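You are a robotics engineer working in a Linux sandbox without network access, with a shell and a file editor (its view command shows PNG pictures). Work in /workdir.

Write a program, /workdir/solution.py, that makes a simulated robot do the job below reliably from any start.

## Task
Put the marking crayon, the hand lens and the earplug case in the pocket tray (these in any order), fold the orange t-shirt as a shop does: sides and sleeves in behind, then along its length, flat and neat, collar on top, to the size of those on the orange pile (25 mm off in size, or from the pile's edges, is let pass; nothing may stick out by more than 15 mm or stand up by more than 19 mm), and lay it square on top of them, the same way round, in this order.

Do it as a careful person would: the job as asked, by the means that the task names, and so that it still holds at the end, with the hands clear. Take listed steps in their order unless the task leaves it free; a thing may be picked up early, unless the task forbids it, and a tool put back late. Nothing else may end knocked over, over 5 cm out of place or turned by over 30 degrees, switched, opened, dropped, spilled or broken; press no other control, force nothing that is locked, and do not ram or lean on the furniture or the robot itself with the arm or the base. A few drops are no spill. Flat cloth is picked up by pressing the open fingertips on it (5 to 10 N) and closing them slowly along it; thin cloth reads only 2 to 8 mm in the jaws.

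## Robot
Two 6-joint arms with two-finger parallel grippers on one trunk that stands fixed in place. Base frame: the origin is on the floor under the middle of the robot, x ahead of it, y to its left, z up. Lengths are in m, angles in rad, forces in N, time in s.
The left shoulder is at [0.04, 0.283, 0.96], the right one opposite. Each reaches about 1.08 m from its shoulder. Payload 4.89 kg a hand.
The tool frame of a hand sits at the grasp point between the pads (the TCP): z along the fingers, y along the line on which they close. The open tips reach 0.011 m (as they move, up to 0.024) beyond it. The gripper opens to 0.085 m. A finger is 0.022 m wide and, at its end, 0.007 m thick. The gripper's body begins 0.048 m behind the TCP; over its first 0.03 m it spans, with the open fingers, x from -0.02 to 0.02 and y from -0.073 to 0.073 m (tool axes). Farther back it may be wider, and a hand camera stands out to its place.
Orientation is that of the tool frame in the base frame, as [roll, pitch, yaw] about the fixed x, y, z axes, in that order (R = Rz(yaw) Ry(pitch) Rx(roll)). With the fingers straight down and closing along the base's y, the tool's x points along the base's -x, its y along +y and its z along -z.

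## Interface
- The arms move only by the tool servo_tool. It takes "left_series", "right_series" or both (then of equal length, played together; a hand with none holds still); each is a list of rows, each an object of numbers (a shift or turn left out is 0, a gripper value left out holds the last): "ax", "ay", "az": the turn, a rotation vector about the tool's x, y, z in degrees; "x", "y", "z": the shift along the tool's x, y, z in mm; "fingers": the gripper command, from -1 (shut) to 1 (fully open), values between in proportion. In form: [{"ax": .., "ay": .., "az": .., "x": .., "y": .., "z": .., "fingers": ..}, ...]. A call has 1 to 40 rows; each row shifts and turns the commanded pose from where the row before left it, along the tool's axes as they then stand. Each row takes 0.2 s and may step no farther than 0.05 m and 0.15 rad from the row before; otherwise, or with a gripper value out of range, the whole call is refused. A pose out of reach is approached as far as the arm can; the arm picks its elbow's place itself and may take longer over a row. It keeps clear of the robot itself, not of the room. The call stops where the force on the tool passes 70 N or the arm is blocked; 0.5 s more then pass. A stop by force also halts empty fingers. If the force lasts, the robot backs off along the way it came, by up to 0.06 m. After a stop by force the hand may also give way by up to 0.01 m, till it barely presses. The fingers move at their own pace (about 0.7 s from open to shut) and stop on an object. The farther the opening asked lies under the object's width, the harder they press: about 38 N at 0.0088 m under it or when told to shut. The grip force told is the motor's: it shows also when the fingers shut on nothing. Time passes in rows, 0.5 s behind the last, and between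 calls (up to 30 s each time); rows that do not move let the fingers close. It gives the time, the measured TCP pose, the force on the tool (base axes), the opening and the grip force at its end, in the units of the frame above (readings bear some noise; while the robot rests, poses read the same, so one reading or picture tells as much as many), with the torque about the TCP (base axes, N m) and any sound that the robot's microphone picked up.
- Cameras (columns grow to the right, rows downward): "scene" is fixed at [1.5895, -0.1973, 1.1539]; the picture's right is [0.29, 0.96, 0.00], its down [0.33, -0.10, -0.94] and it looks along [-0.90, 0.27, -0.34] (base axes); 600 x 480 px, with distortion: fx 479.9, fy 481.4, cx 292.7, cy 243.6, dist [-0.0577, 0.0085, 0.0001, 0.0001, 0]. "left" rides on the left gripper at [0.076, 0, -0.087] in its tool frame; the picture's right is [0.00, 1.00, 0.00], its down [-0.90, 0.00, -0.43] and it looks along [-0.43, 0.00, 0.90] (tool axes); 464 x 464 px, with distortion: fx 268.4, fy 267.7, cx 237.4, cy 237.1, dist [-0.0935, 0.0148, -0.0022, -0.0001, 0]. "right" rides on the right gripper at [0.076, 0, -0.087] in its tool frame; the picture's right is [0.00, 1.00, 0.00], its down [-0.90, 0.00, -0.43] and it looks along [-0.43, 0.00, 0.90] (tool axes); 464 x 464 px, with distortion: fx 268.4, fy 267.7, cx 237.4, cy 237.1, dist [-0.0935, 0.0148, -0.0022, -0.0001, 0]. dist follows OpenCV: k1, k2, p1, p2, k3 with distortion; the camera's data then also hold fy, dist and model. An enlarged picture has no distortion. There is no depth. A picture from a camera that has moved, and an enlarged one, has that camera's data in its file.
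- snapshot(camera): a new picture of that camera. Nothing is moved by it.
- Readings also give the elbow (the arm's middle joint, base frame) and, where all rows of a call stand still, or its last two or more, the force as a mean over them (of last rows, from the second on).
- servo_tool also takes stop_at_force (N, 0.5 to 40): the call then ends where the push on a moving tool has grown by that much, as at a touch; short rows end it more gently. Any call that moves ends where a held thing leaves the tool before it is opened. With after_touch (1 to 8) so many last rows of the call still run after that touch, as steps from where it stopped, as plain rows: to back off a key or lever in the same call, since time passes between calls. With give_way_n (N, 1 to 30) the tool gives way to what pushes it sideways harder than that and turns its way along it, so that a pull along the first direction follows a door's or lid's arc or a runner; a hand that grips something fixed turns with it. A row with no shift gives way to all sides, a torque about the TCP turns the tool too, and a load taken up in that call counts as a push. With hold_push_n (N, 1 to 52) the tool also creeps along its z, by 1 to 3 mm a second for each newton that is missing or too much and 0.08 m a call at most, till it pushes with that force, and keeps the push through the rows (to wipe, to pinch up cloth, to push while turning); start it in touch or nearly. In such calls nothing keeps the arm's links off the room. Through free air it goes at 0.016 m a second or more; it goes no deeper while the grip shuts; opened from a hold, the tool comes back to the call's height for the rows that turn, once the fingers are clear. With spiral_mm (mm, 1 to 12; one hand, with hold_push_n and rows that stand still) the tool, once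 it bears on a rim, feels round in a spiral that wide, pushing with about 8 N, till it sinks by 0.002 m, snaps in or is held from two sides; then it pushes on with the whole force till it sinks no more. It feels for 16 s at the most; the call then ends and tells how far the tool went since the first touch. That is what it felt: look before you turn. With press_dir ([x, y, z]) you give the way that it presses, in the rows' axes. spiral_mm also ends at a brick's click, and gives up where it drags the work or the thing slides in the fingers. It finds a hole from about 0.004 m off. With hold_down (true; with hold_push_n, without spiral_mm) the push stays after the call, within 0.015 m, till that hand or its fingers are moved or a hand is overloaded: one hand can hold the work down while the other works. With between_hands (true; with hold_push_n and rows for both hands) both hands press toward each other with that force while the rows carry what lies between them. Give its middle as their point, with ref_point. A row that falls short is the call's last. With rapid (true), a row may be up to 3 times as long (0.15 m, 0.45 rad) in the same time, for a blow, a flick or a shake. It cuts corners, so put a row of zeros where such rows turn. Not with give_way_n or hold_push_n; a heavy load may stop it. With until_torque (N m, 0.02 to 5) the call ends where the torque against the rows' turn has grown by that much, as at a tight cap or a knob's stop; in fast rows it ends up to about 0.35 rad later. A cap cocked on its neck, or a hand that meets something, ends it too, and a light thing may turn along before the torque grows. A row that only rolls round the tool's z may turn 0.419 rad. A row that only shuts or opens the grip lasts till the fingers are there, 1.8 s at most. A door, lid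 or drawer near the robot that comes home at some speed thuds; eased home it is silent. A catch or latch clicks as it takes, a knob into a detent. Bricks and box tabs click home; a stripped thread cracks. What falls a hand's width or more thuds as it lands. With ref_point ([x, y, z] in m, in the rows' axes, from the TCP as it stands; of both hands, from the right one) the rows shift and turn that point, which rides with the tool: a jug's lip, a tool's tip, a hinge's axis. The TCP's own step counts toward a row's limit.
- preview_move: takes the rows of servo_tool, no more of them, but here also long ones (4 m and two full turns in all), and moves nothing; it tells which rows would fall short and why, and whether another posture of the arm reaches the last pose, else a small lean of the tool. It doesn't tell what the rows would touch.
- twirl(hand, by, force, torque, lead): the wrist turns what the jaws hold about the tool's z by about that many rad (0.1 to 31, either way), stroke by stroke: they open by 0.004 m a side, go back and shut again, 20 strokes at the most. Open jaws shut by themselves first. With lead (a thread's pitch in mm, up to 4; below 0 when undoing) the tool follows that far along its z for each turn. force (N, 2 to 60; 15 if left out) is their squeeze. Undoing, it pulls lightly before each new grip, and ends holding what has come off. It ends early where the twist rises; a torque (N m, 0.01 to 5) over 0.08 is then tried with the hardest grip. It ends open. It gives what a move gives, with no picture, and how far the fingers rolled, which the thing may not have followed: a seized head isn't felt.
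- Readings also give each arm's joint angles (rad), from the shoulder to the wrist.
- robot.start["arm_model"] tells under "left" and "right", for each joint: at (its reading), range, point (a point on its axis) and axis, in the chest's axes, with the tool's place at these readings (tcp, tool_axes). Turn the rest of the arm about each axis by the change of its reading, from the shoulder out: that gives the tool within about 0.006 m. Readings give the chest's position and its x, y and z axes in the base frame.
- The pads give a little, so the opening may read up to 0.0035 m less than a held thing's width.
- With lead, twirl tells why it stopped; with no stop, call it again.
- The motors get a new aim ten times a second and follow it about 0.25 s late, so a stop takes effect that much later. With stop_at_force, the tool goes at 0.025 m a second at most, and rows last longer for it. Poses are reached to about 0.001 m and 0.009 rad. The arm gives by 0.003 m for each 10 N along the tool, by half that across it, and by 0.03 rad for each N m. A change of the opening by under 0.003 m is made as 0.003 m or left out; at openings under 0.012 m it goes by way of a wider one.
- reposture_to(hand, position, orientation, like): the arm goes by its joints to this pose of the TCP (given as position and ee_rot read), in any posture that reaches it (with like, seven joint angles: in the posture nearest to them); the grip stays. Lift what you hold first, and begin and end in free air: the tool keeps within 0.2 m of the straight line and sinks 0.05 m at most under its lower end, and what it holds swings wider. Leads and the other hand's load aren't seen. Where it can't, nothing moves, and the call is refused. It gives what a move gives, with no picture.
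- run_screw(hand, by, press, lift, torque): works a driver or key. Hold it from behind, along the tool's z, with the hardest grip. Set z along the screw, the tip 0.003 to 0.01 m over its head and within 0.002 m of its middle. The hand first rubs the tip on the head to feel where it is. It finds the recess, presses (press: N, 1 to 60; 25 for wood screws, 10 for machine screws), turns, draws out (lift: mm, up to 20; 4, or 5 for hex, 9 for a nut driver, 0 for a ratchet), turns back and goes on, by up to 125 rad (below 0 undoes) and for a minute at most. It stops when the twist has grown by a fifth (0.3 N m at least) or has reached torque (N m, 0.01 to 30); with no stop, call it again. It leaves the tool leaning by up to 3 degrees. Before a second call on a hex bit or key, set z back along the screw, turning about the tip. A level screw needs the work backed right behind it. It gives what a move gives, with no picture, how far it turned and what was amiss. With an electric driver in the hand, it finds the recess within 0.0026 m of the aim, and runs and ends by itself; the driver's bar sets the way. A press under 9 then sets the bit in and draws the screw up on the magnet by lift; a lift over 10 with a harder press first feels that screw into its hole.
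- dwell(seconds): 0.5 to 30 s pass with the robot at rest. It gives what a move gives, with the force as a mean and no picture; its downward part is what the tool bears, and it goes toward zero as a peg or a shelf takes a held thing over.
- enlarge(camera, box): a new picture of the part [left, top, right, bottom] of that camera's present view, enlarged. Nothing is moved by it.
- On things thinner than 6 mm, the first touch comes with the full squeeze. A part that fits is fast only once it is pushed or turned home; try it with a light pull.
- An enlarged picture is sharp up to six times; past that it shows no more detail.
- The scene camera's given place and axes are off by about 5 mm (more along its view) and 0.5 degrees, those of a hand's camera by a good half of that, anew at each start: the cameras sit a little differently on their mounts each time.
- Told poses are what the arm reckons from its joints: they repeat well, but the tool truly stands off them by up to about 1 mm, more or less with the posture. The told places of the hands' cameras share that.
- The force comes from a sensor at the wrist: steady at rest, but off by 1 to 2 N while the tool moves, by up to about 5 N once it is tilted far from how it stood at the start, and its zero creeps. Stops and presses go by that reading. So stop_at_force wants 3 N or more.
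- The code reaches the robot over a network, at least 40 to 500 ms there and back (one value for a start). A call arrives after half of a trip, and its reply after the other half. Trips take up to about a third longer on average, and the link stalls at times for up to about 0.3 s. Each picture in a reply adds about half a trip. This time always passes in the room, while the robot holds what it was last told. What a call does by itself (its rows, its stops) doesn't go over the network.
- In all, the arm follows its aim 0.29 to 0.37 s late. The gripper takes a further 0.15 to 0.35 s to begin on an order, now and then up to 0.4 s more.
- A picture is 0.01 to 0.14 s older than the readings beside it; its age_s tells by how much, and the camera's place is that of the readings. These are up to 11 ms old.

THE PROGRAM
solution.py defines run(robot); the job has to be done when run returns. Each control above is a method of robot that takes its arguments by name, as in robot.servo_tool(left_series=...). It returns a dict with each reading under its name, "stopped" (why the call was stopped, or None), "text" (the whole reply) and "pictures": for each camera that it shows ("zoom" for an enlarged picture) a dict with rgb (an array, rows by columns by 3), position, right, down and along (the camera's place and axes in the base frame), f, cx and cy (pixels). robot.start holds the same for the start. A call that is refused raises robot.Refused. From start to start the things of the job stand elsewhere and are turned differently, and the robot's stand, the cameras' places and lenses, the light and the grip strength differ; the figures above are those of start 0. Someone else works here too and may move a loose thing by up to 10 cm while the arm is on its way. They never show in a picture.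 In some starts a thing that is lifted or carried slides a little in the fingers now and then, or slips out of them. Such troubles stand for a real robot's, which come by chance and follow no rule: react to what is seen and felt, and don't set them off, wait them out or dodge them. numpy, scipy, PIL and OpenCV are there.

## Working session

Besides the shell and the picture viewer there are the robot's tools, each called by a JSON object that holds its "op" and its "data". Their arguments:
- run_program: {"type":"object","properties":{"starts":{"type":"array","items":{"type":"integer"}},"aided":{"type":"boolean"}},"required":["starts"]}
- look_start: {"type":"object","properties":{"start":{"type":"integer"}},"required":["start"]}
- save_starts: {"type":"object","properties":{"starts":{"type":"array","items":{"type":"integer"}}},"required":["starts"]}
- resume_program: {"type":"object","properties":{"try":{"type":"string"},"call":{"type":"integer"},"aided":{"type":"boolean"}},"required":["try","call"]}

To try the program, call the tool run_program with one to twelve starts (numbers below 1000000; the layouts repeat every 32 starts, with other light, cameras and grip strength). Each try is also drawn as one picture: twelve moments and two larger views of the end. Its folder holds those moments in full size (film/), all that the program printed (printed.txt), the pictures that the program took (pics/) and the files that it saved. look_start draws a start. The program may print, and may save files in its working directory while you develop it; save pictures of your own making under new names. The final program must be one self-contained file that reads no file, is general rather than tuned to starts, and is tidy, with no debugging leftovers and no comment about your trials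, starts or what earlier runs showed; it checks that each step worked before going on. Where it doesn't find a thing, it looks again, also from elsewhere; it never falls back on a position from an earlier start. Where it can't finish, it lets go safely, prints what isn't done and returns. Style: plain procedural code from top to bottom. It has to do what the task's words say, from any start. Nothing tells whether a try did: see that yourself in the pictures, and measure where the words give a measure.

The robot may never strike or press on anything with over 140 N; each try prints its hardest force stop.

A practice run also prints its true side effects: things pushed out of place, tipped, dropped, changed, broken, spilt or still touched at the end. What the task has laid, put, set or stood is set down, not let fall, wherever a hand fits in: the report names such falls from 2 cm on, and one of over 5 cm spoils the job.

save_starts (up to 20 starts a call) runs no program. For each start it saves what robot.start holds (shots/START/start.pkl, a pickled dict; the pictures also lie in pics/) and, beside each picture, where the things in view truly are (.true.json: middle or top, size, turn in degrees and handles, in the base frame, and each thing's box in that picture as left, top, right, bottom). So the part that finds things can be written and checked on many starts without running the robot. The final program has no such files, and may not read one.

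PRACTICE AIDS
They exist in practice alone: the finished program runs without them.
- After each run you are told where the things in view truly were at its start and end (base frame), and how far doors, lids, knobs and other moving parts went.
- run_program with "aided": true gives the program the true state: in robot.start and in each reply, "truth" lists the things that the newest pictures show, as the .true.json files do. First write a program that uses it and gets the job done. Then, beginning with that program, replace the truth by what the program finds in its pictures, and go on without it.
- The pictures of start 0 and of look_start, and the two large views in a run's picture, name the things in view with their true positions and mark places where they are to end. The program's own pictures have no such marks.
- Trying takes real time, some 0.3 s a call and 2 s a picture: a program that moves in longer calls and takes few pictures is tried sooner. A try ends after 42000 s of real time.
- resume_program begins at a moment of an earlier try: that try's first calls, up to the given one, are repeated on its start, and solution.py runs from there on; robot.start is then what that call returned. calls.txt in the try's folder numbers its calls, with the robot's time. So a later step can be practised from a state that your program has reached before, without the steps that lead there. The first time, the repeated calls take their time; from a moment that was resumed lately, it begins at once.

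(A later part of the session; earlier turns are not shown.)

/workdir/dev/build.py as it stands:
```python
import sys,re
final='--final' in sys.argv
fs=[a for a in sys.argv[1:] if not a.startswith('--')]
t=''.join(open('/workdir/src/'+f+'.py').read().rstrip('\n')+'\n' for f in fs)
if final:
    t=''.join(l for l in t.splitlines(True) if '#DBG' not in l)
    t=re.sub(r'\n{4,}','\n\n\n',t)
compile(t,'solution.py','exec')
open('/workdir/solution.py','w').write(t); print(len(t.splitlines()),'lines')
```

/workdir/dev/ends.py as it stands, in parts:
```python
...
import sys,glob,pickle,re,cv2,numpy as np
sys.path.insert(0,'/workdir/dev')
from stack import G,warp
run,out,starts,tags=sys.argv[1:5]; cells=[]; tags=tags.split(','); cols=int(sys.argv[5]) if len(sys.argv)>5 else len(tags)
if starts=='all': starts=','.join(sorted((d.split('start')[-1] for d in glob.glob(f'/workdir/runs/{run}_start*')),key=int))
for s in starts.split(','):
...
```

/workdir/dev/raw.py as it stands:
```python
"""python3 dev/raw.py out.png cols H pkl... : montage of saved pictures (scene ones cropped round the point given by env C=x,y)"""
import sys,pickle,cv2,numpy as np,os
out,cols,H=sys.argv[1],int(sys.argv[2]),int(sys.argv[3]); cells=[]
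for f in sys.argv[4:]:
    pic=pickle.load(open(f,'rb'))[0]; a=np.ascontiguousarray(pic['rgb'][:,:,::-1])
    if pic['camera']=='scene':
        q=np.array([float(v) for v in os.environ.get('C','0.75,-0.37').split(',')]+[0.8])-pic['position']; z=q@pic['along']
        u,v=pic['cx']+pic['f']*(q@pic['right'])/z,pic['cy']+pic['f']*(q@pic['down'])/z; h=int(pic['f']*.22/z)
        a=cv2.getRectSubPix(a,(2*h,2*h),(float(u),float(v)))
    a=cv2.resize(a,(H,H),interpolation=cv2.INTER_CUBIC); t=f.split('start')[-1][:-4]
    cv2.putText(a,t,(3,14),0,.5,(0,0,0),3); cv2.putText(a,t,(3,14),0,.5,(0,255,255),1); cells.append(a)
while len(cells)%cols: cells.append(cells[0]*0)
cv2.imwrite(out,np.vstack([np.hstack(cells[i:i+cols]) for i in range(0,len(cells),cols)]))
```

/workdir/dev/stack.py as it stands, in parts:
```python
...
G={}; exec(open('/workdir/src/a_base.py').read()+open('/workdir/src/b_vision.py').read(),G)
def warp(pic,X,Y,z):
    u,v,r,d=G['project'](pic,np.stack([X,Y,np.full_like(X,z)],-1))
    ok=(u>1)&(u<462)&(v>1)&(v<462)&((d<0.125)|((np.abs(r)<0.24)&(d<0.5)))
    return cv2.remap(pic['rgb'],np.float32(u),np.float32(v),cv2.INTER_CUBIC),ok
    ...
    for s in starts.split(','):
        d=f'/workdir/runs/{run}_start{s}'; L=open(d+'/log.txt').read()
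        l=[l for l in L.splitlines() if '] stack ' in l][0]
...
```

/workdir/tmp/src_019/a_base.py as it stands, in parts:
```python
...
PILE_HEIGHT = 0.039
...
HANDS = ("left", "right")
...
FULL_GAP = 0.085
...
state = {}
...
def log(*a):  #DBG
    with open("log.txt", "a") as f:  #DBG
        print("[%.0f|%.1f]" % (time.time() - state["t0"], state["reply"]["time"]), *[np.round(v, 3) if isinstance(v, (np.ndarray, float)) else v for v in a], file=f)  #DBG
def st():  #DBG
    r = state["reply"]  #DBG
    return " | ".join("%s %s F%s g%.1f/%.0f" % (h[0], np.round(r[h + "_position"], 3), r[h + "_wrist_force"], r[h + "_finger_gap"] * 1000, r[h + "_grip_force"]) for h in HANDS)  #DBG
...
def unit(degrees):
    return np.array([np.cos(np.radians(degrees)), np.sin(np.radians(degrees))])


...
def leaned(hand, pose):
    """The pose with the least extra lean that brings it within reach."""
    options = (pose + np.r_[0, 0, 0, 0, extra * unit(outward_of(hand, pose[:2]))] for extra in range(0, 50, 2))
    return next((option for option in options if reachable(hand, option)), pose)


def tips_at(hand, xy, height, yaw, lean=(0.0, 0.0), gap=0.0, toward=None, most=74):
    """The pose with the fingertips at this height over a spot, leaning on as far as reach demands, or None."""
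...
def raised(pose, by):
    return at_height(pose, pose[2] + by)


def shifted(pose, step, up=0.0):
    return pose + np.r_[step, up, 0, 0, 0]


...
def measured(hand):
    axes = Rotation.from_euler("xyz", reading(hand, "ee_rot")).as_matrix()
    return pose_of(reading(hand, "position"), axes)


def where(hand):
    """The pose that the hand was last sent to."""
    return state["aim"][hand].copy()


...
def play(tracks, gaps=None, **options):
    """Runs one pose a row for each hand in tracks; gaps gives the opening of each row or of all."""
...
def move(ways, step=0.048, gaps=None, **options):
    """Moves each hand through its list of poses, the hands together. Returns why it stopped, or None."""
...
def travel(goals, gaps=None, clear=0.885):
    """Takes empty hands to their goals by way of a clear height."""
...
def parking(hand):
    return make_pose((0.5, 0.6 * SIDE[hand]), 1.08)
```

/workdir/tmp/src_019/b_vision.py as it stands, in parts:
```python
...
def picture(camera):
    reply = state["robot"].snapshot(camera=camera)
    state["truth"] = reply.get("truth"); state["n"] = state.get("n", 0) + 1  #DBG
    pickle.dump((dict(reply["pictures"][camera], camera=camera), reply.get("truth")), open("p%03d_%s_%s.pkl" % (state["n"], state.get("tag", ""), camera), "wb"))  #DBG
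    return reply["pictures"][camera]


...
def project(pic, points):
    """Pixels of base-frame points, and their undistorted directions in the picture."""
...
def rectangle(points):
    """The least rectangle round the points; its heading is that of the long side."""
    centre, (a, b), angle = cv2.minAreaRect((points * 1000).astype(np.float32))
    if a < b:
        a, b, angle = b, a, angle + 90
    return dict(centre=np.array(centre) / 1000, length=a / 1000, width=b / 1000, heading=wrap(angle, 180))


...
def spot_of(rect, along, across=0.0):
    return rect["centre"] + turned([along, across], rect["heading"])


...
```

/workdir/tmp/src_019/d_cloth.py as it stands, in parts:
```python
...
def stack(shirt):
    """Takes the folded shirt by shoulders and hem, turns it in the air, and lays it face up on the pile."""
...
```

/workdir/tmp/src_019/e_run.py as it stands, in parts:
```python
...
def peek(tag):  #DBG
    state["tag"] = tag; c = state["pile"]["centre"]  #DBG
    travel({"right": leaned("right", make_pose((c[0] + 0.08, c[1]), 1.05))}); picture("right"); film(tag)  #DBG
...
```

View /workdir/tmp/a.png

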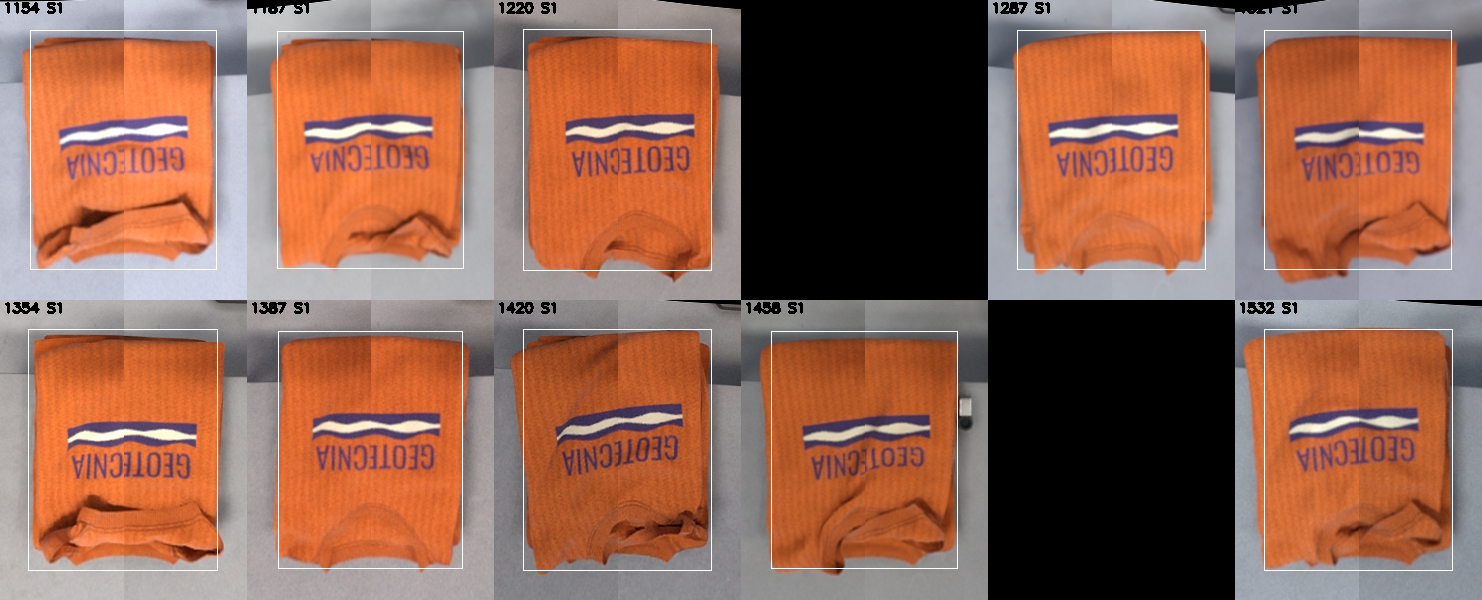

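```bash
cd /workdir; python3 - <<'EOF'
import pickle,glob
for s in (1570,1650):
    f=sorted(glob.glob(f'runs/019_start{s}/p*_S3_scene.pkl'))[-1]
    for t in pickle.load(open(f,'rb'))[1]:
        if 'shirt' in t['name']: print(s,t)
    for f in sorted(glob.glob(f'runs/019_start{s}/p*_P_*.pkl'))[:6]:
        for t in pickle.load(open(f,'rb'))[1]:
            if 'shirt' in t['name']: print(f[-20:],t)
EOF
for d in runs/019_start*; do echo "$d $(grep '] strip' $d/log.txt | sed -E "s/.*'length': ([0-9.]+), 'width': ([0-9.]+), 'stray': ([0-9.]+).*/\1x\2(\3)/" | tr '\n' ' ')"; done
```

```text
1570 {'name': 'orange t-shirt', 'centre': [0.784, -0.498, 0.79], 'corners': [[0.626, -0.637, 0.785], [0.955, -0.628, 0.802], [0.95, -0.367, 0.785], [0.62, -0.365, 0.785]], 'top_z': 0.808, 'own_corners': [[0.912, -0.463, 0.789], [0.894, -0.527, 0.791], [0.855, -0.444, 0.793], [0.849, -0.524, 0.786]], 'lies_open': 0.28, 'neck': [0.962, -0.49, 0.781]}
1570 {'name': 'folded orange t-shirt', 'centre': [0.801, -0.504, 0.769], 'size': [0.286, 0.372, 0.02], 'yaw': -89.0, 'tilt': 0, 'foot_top_z': [0.76, 0.779]}
1570 {'name': 'folded orange t-shirt', 'centre': [0.807, -0.501, 0.749], 'size': [0.286, 0.372, 0.02], 'yaw': -92.0, 'tilt': 0, 'foot_top_z': [0.736, 0.762]}
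570/p043_P_right.pkl {'name': 'orange t-shirt', 'centre': [0.742, 0.044, 0.751], 'corners': [[0.619, -0.144, 0.742], [0.882, -0.133, 0.752], [0.872, 0.205, 0.758], [0.602, 0.204, 0.748]], 'top_z': 0.783, 'own_corners': [[0.708, -0.081, 0.756], [0.78, -0.065, 0.761], [0.689, -0.044, 0.745], [0.778, -0.025, 0.761]], 'lies_open': 0.3, 'neck': [0.741, -0.148, 0.742]}
570/p044_P_scene.pkl {'name': 'orange t-shirt', 'centre': [0.742, 0.044, 0.751], 'corners': [[0.619, -0.144, 0.742], [0.882, -0.133, 0.752], [0.872, 0.205, 0.758], [0.602, 0.204, 0.748]], 'top_z': 0.783, 'own_corners': [[0.708, -0.081, 0.756], [0.78, -0.065, 0.761], [0.689, -0.044, 0.745], [0.778, -0.025, 0.761]], 'lies_open': 0.3, 'neck': [0.741, -0.148, 0.742]}
1650 {'name': 'orange t-shirt', 'centre': [0.847, -0.68, 0.79], 'corners': [[0.692, -0.821, 0.796], [1.019, -0.81, 0.787], [1.022, -0.565, 0.797], [0.696, -0.538, 0.785]], 'top_z': 0.814, 'own_corners': [[1.0, -0.623, 0.784], [0.935, -0.73, 0.789], [0.872, -0.665, 0.802], [0.926, -0.596, 0.788]], 'lies_open': 0.28, 'neck': [1.014, -0.686, 0.781]}
1650 {'name': 'folded orange t-shirt', 'centre': [0.879, -0.684, 0.769], 'size': [0.286, 0.372, 0.02], 'yaw': -89.0, 'tilt': 0, 'foot_top_z': [0.76, 0.779]}
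1650 {'name': 'folded orange t-shirt', 'centre': [0.885, -0.681, 0.749], 'size': [0.286, 0.372, 0.02], 'yaw': -92.0, 'tilt': 0, 'foot_top_z': [0.736, 0.762]}
650/p046_P_right.pkl {'name': 'orange t-shirt', 'centre': [0.783, 0.031, 0.751], 'corners': [[0.658, -0.153, 0.744], [0.931, -0.144, 0.743], [0.92, 0.199, 0.756], [0.647, 0.19, 0.753]], 'top_z': 0.785, 'own_corners': [[0.73, -0.116, 0.753], [0.836, -0.065, 0.749], [0.732, -0.055, 0.745], [0.709, -0.061, 0.749]], 'lies_open': 0.29, 'neck': [0.782, -0.16, 0.742]}
650/p047_P_scene.pkl {'name': 'orange t-shirt', 'centre': [0.783, 0.031, 0.751], 'corners': [[0.658, -0.153, 0.744], [0.931, -0.144, 0.743], [0.92, 0.199, 0.756], [0.647, 0.19, 0.753]], 'top_z': 0.785, 'own_corners': [[0.73, -0.116, 0.753], [0.836, -0.065, 0.749], [0.732, -0.055, 0.745], [0.709, -0.061, 0.749]], 'lies_open': 0.29, 'neck': [0.782, -0.16, 0.742]}
runs/019_start1541 0.676x0.272(0.01) 0.676x0.272(0.01) 0.393x0.276(0.006) 0.393x0.276(0.006) 0.389x0.273(0.005) 
runs/019_start1570 0.686x0.271(0.009) 0.686x0.271(0.009) 0.386x0.275(0.003) 0.386x0.275(0.003) 0.382x0.271(0.002) 
runs/019_start1616 0.675x0.271(0.011) 0.675x0.271(0.011) 0.389x0.28(0.008) 0.389x0.28(0.008) 0.386x0.277(0.01) 
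runs/019_start1650 0.685x0.274(0.008) 0.685x0.274(0.008) 0.375x0.285(0.004) 0.375x0.285(0.004) 0.371x0.282(0.004) 
runs/019_start1668 0.68x0.289(0.007) 0.68x0.289(0.007) 0.383x0.292(0.013) 0.383x0.292(0.013) 0.381x0.289(0.013) 
runs/019_start1703 0.702x0.271(0.009) 0.702x0.271(0.009) 0.395x0.276(0.004) 0.395x0.276(0.004) 0.392x0.273(0.005) 
runs/019_start1731 0.705x0.276(0.007) 0.705x0.276(0.007) 0.4x0.279(0.004) 0.4x0.279(0.004) 0.4x0.276(0.003) 
runs/019_start1768 0.684x0.282(0.008) 0.684x0.282(0.008) 0.38x0.286(0.004) 0.38x0.286(0.004) 0.378x0.282(0.006) 
runs/019_start1820 0.706x0.275(0.014) 0.706x0.275(0.014) 0.393x0.284(0.004) 0.393x0.284(0.004) 0.391x0.281(0.004) 
runs/019_start1841 0.684x0.289(0.008) 0.684x0.289(0.008) 0.395x0.303(0.014) 0.395x0.303(0.014) 0.39x0.299(0.013) 
runs/019_start1856 0.691x0.279(0.011) 0.691x0.279(0.011) 0.393x0.289(0.025) 0.393x0.289(0.025) 0.389x0.285(0.017) 
runs/019_start1902 0.678x0.271(0.012) 0.678x0.271(0.012) 0.384x0.281(0.006) 0.384x0.281(0.006) 0.38x0.279(0.007) 
```

```bash
cd /workdir; python3 dev/sheet.py 019 tmp/a.png P all 300 4
```

```text
(no output)
```

View /workdir/tmp/a.png

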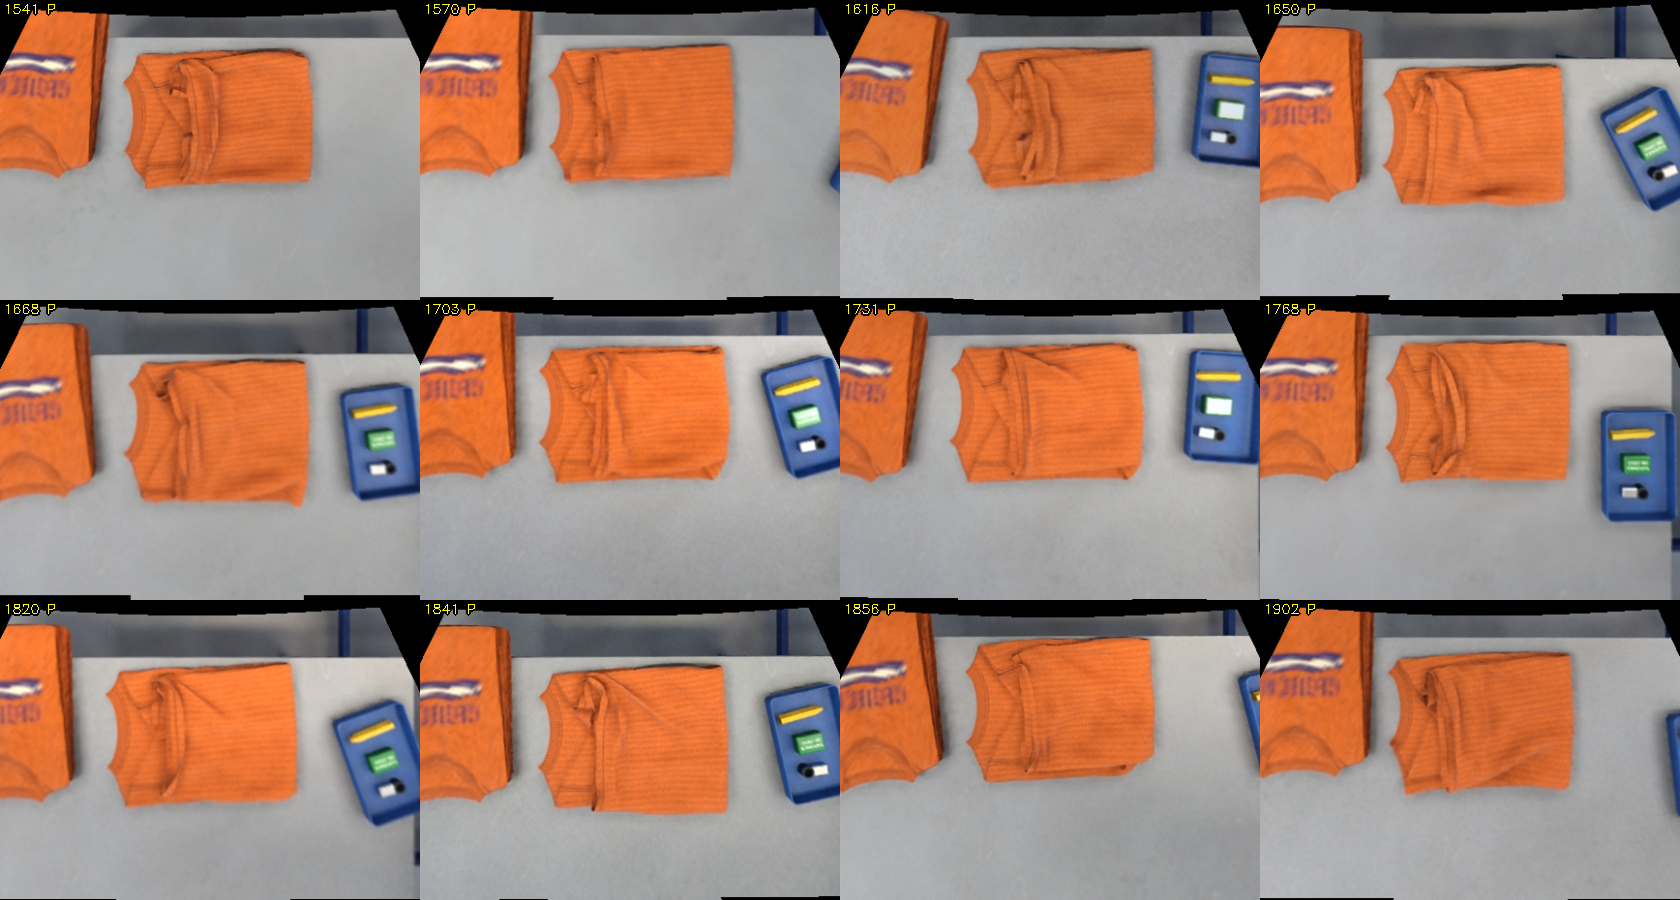

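```bash
cd /workdir; cat > dev/packet.py <<'EOF'
"""python3 dev/packet.py RUN out.png starts [tag] : ortho of the packet's open end with the E pinch fingers drawn"""
import sys,glob,pickle,re,cv2,numpy as np,ast
sys.path.insert(0,'/workdir/dev')
from stack import G,warp
run,out,starts=sys.argv[1:4]; cells=[]
if starts=='all': starts=','.join(sorted((d.split('start')[-1] for d in glob.glob(f'/workdir/runs/{run}_start*')),key=int))
for s in starts.split(','):
    d=f'/workdir/runs/{run}_start{s}'; L=open(d+'/log.txt').read().splitlines()
    hs=[i for i,l in enumerate(L) if '] hang ' in l]
    if not hs: continue
    hang,length,depth=map(float,L[hs[-1]].split()[2:5])
    l=[l for l in L[:hs[-1]] if '] strip {' in l][-1]; r=ast.literal_eval(l[l.index('{'):l.index('}')+1])
    f=[f for f in sorted(glob.glob(f'{d}/p*_P_*.pkl')) if 'scene' not in f][-1]; pic,truth=pickle.load(open(f,'rb'))
    res=.0008; B,A=np.meshgrid(np.arange(400)*res-.16,np.arange(290)*res-.015,indexing='ij')
    o=np.array(r['centre'])-length/2*G['unit'](r['heading'])
    P=o+G['turned'](np.stack([A,-B],-1),r['heading']); im=warp(pic,P[...,0],P[...,1],.756)[0][...,::-1].copy()
    g=im.astype(np.float32); im=np.uint8(np.clip((g-cv2.GaussianBlur(g,(0,0),12))*1.2+g,0,255))
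    px=lambda a,b:(int((a+.015)/res),int((b+.16)/res))
    for side in(1,-1):
        b=side*(r['width']/2-.028)
        for a in(depth,depth-.092): cv2.rectangle(im,px(a,b-.011),px(a+.007,b+.011),(255,255,255),1)
    for t in truth or []:
        if t['name']=='orange t-shirt':
            for c in t['own_corners'][:2]:
                q=G['turned'](np.array(c[:2])-o,-r['heading']); cv2.circle(im,px(q[0],-q[1]),3,(255,0,0),-1)
    cv2.putText(im,f'{s} d{depth} L{length}',(3,12),0,.45,(0,0,0),2); cells.append(im)
while len(cells)%6: cells.append(cells[0]*0)
cv2.imwrite(out,np.vstack([np.hstack(cells[i:i+6]) for i in range(0,len(cells),6)]))
EOF
python3 dev/packet.py 019 tmp/a.png all; C=0.78,-0.38 python3 dev/raw.py tmp/b.png 4 400 runs/019_start1841/p*_Elaid_scene.pkl runs/019_start1841/p*_S035_*.pkl runs/019_start1841/p*_S029_right.pkl runs/019_start1616/p*_Elaid_scene.pkl runs/019_start1616/p*_S035_*.pkl runs/019_start1616/p*_S029_right.pkl
```

```text
(no output)
```

View /workdir/tmp/a.png

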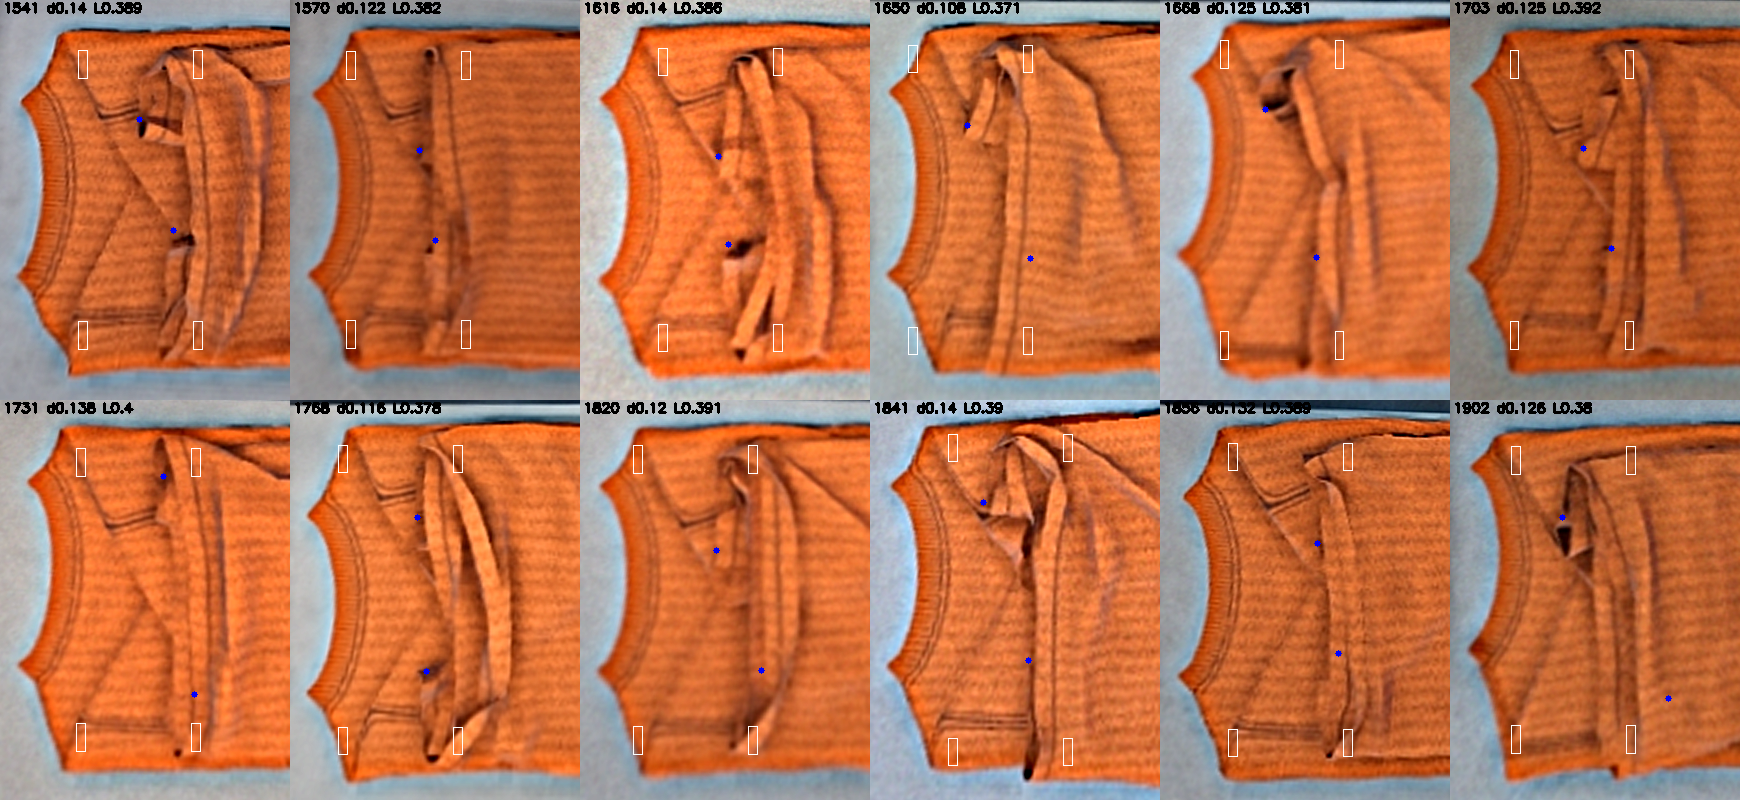

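View /workdir/tmp/b.png

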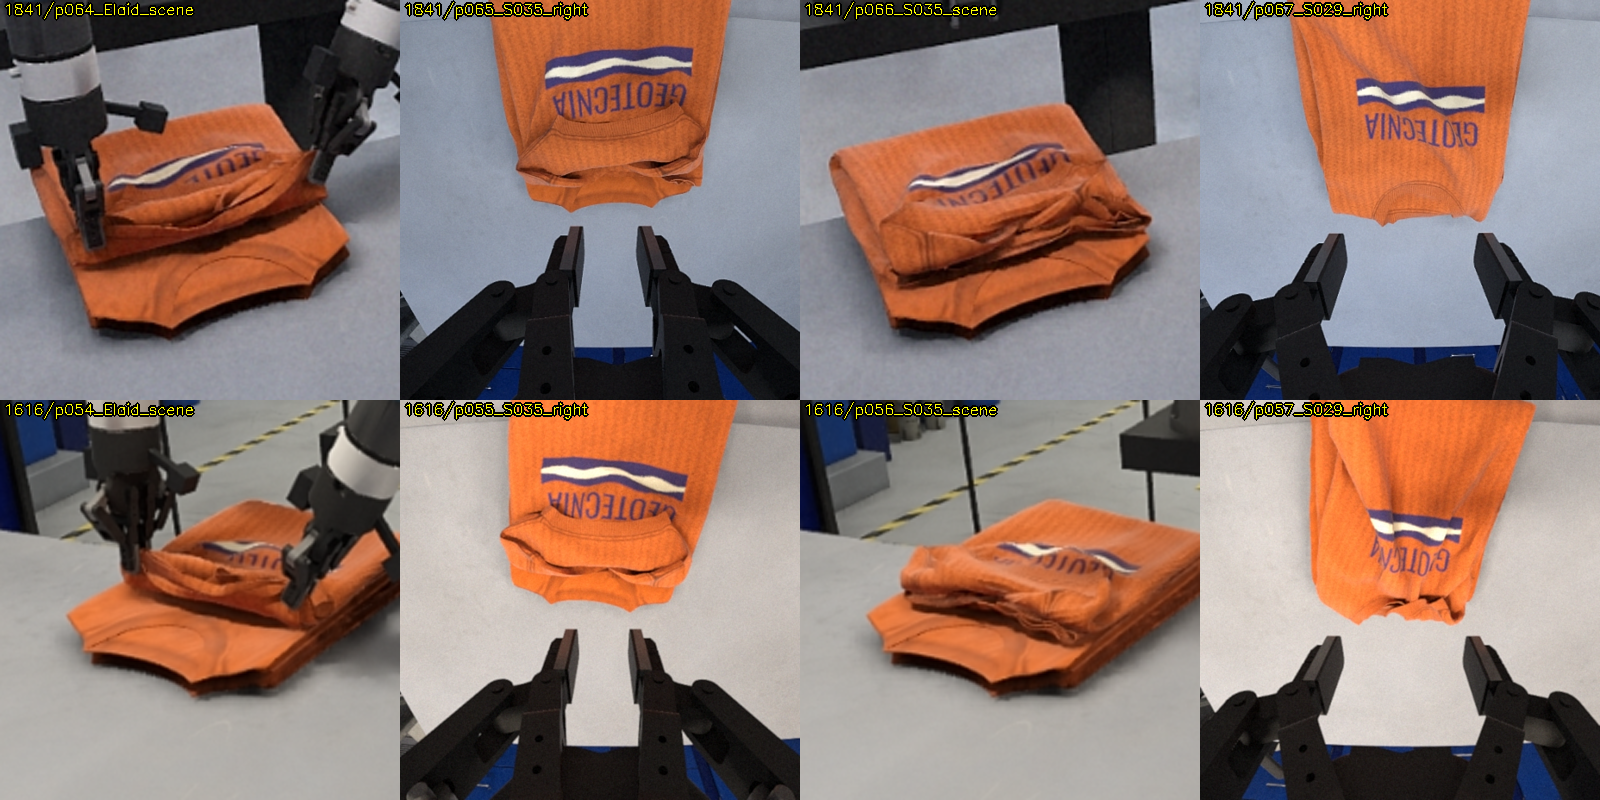

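```bash
cd /workdir
cat > src/x_resume.py <<'EOF'


def stroke(spots, gap=0.07, yaw=0, lean=0, step=0.02, shots=None):
    pile = state["pile"]
    poses = [tips_at("right", spot_of(pile, a, b), PILE_HEIGHT + h, pile["heading"] + yaw, lean * unit(pile["heading"]), gap, pile["heading"]) for a, b, h in spots]
    travel({"right": raised(poses[0], 0.04)}, {"right": gap})
    if shots:
        for k, pose in enumerate(poses):
            move({"right": [pose]}, step); state["tag"] = shots + str(k); picture("right"); zoom(shots + str(k))
    else:
        move({"right": poses}, step)
    log("stroke", st())
    move({"right": [raised(where("right"), 0.05)]})


def zoom(tag):
    pic = state["robot"].start["pictures"].get("scene") or state.setdefault("sc", picture("scene"))
    u, v = project(pic, np.r_[spot_of(state["pile"], 0.1), 0.8])[:2]
    reply = state["robot"].enlarge(camera="scene", box=[int(u - 110), int(v - 70), int(u + 110), int(v + 60)])
    cv2.imwrite("z_%s.png" % tag, reply["pictures"]["zoom"]["rgb"][..., ::-1])


def begin(robot):
    state.update(robot=robot, reply=robot.start, gap={hand: 0.0 for hand in HANDS})
    state["aim"] = {hand: measured(hand) for hand in HANDS}
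    state["t0"] = time.time()
    state.update(edge=0.634, pile_height=PILE_HEIGHT + 0.015, size=(0.365, 0.283),
                 pile=dict(centre=np.array([0.73658, -0.38992]), length=0.36074, width=0.28123, heading=2.7927))
    log("stack", 0, 0, state["pile"])
    return state["pile"]


def run(robot):
    pile = begin(robot)
    way = unit(pile["heading"])
    def shot(tag):
        state["tag"] = tag
        for hand in HANDS: picture(hand)
        try: zoom(tag)
        except Exception as e: log("zoom", repr(e))
        log(tag, st(), where("left"), where("right"))
    shot("W0")
    play({hand: [raised(where(hand), up) for up in (0.0005, 0.001, 0.0015, 0.002)] for hand in HANDS}, {hand: 0.03 for hand in HANDS})
    shot("W1")
    for k in range(3):
        move({hand: [leaned(hand, shifted(where(hand), 0.033 * way, 0.0013))] for hand in HANDS}, 0.03)
        shot("W%d" % (k + 2))
    move({hand: [leaned(hand, raised(where(hand), 0.05))] for hand in HANDS}, 0.03)
    travel({"left": parking("left")}, {"left": FULL_GAP})
    peek("S0")
    for n, h in enumerate((0.048, 0.042, 0.036)):
        for across in (0.075, -0.075):
            stroke([(0.03, across, h), (0.2, across, h)])
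        peek("S%d" % (n + 1))
EOF
python3 dev/build.py a_base b_vision c_items d_cloth e_run x_resume
```

```text
1515 lines
```

{"op": "resume_program", "data": {"try": "019_start1841", "call": 241, "aided": true}}

```text
start 1841: the program ran to its end; ended at 469 s after 57 calls; force stops 0; side effects: wj pile was pushed out of place; picture: runs/020_start1841/film.png
truly, at the start (base frame, m): marking crayon middle [0.855, -0.376, 0.748], turned -85.0 degrees; pocket tray top [0.829, 0.265, 0.744], turned -77.0 degrees; hand lens middle [1.074, -0.371, 0.749], turned 104.0 degrees; earplug case middle [0.957, -0.363, 0.75], turned 8.0 degrees; orange t-shirt middle [0.849, -0.101, 0.758], its own corners (two of the hem, then the upper outer ends) [[0.872, 0.162, 0.742], [0.894, 0.098, 0.742], [0.939, 0.025, 0.773], [0.776, -0.107, 0.768]], the middle of its top edge [0.899, -0.247, 0.755], 28% lying open; pocket tray middle [0.829, 0.265, 0.755], turned -77.0 degrees
truly, at the end (base frame, m): marking crayon middle [0.749, 0.347, 0.752], turned -164.0 degrees; pocket tray top [0.807, 0.366, 0.744], turned -78.0 degrees; hand lens middle [0.864, 0.372, 0.753], turned 9.0 degrees; earplug case middle [0.806, 0.362, 0.754], turned -77.0 degrees; orange t-shirt middle [0.736, -0.379, 0.791], its own corners (two of the hem, then the upper outer ends) [[0.875, -0.297, 0.8], [0.84, -0.428, 0.789], [0.808, -0.329, 0.795], [0.827, -0.298, 0.792]], the middle of its top edge [0.883, -0.352, 0.781], 29% lying open; folded orange t-shirt middle [0.754, -0.392, 0.769], turned -87.0 degrees; folded orange t-shirt middle [0.759, -0.386, 0.749], turned -90.0 degrees; blue depth block middle [0.66, 0.85, 0.763], turned 180.0 degrees
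```

```bash
cd /workdir; cut -c1-330 runs/020_start1841/log.txt; ls runs/020_start1841 | tr '\n' ' '; d=runs/020_start1841; python3 dev/raw.py tmp/a.png 5 340 $d/p*_W?_right.pkl $d/p*_W?_left.pkl $d/p*_S?_right.pkl; python3 - <<'EOF'
import cv2,glob,numpy as np
a=cv2.imread('/workdir/tmp/a.png'); z=[cv2.resize(cv2.imread(f),(340,200),interpolation=cv2.INTER_AREA) for f in sorted(glob.glob('/workdir/runs/020_start1841/z_W*.png'))]
if len(z)==5: cv2.imwrite('/workdir/tmp/a.png',np.vstack([np.hstack(z),a]))
EOF
```

```text
[0|407.5] stack 0 0 {'centre': array([ 0.73658, -0.38992]), 'length': 0.36074, 'width': 0.28123, 'heading': 2.7927}
[22|407.5] W0 l [ 0.801 -0.246  0.827] F[-0.6, -1.9, 1.3] g7.2/33 | r [ 0.814 -0.502  0.823] F[-2.2, 1.7, 4.3] g9.6/41 [  0.801  -0.246   0.827 -86.826   6.727 -29.74 ] [  0.814  -0.502   0.823 -86.849   4.766   0.55 ]
[150|411.3] W1 l [ 0.8   -0.248  0.827] F[0.5, 0.2, -1.7] g30.4/0 | r [ 0.814 -0.502  0.824] F[0.6, 0.9, 0.8] g29.6/0 [  0.8    -0.247   0.827 -86.838   6.969 -29.158] [  0.814  -0.502   0.823 -86.849   4.652   0.543]
[207|412.9] W2 l [ 0.833 -0.246  0.828] F[0.2, 0.5, -1.7] g30.4/0 | r [ 0.847 -0.501  0.825] F[-0.4, 0.8, 0.7] g29.6/0 [  0.833  -0.246   0.828 -86.65   10.084 -31.677] [  0.847  -0.501   0.825 -86.791   4.594   0.545]
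[267|414.4] W3 l [ 0.866 -0.244  0.83 ] F[0.2, 0.0, -1.6] g30.4/0 | r [ 0.88  -0.499  0.826] F[0.4, 0.8, 0.3] g29.6/0 [  0.866  -0.244   0.83  -86.958  18.39  -37.408] [  0.88   -0.499   0.826 -86.792   4.709   0.551]
[325|416.2] W4 l [ 0.899 -0.242  0.83 ] F[0.7, 0.5, -2.4] g30.4/0 | r [ 0.913 -0.497  0.828] F[0.1, 0.6, 0.5] g29.6/0 [  0.899  -0.242   0.831 -86.76   32.023 -45.59 ] [  0.913  -0.497   0.827 -86.792   4.709   0.551]
[349|422.5] S0 l [0.5   0.6   1.077] F[0.0, -0.1, -0.2] g85.2/0 | r [ 0.817 -0.39   1.049] F[0.0, 0.0, -0.1] g29.6/0 [[0.849, -0.289, 0.821], [0.839, -0.428, 0.789], [0.804, -0.33, 0.793], [0.827, -0.3, 0.792]] [0.777, -0.377, 0.801] 0.836
[408|427.8] stroke l [0.5   0.6   1.077] F[-0.2, 0.0, 0.4] g85.2/0 | r [ 0.933 -0.304  0.842] F[0.1, 0.1, 0.0] g69.6/0
[498|434.2] stroke l [0.5   0.6   1.077] F[-0.4, 0.0, 0.2] g85.2/0 | r [ 0.941 -0.455  0.843] F[-0.2, 0.2, 0.2] g69.6/0
[514|436.4] S1 l [0.5   0.6   1.077] F[0.0, -0.1, 0.3] g85.2/0 | r [ 0.816 -0.391  1.051] F[0.4, 0.3, -0.4] g69.6/0 [[0.872, -0.295, 0.809], [0.84, -0.428, 0.789], [0.807, -0.329, 0.794], [0.828, -0.298, 0.792]] [0.812, -0.379, 0.806] 0.854
[565|441.7] stroke l [0.5   0.6   1.077] F[-0.1, -0.1, 0.2] g85.2/0 | r [ 0.932 -0.305  0.837] F[0.4, 0.5, 0.3] g69.6/0
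[579|448.2] stroke l [0.5   0.6   1.077] F[0.2, -0.4, 0.0] g85.2/0 | r [ 0.94  -0.455  0.836] F[-0.1, 0.6, 0.2] g69.6/0
[587|451.4] S2 l [0.5   0.6   1.077] F[-0.4, -0.1, 0.1] g85.2/0 | r [ 0.818 -0.39   1.049] F[0.1, 0.3, 0.6] g69.6/0 [[0.875, -0.297, 0.8], [0.84, -0.428, 0.789], [0.808, -0.329, 0.795], [0.827, -0.298, 0.792]] [0.883, -0.352, 0.781] 0.817
[617|457.7] stroke l [0.5   0.6   1.077] F[0.1, 0.0, -0.3] g85.2/0 | r [ 0.933 -0.306  0.83 ] F[-0.1, 0.7, -0.2] g69.6/0
[630|466.1] stroke l [0.5   0.6   1.077] F[-0.4, 0.1, 0.0] g85.2/0 | r [ 0.939 -0.454  0.83 ] F[-0.3, 0.3, 0.4] g69.6/0
[636|468.4] S3 l [0.5   0.6   1.077] F[-0.7, 0.1, 0.4] g85.2/0 | r [ 0.815 -0.388  1.051] F[-0.5, 0.6, 0.9] g69.6/0 [[0.875, -0.297, 0.8], [0.84, -0.428, 0.789], [0.808, -0.329, 0.795], [0.827, -0.298, 0.792]] [0.883, -0.352, 0.781] 0.817
calls.txt film film.png log.txt p001_W0_left.pkl p002_W0_right.pkl p003_W1_left.pkl p004_W1_right.pkl p005_W2_left.pkl p006_W2_right.pkl p007_W3_left.pkl p008_W3_right.pkl p009_W4_left.pkl p010_W4_right.pkl p011_S0_right.pkl p012_S0_scene.pkl p013_S1_right.pkl p014_S1_scene.pkl p015_S2_right.pkl p016_S2_scene.pkl p017_S3_right.pkl p018_S3_scene.pkl pics printed.txt solution.py z_W0.png z_W1.png z_W2.png z_W3.png z_W4.png 
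```

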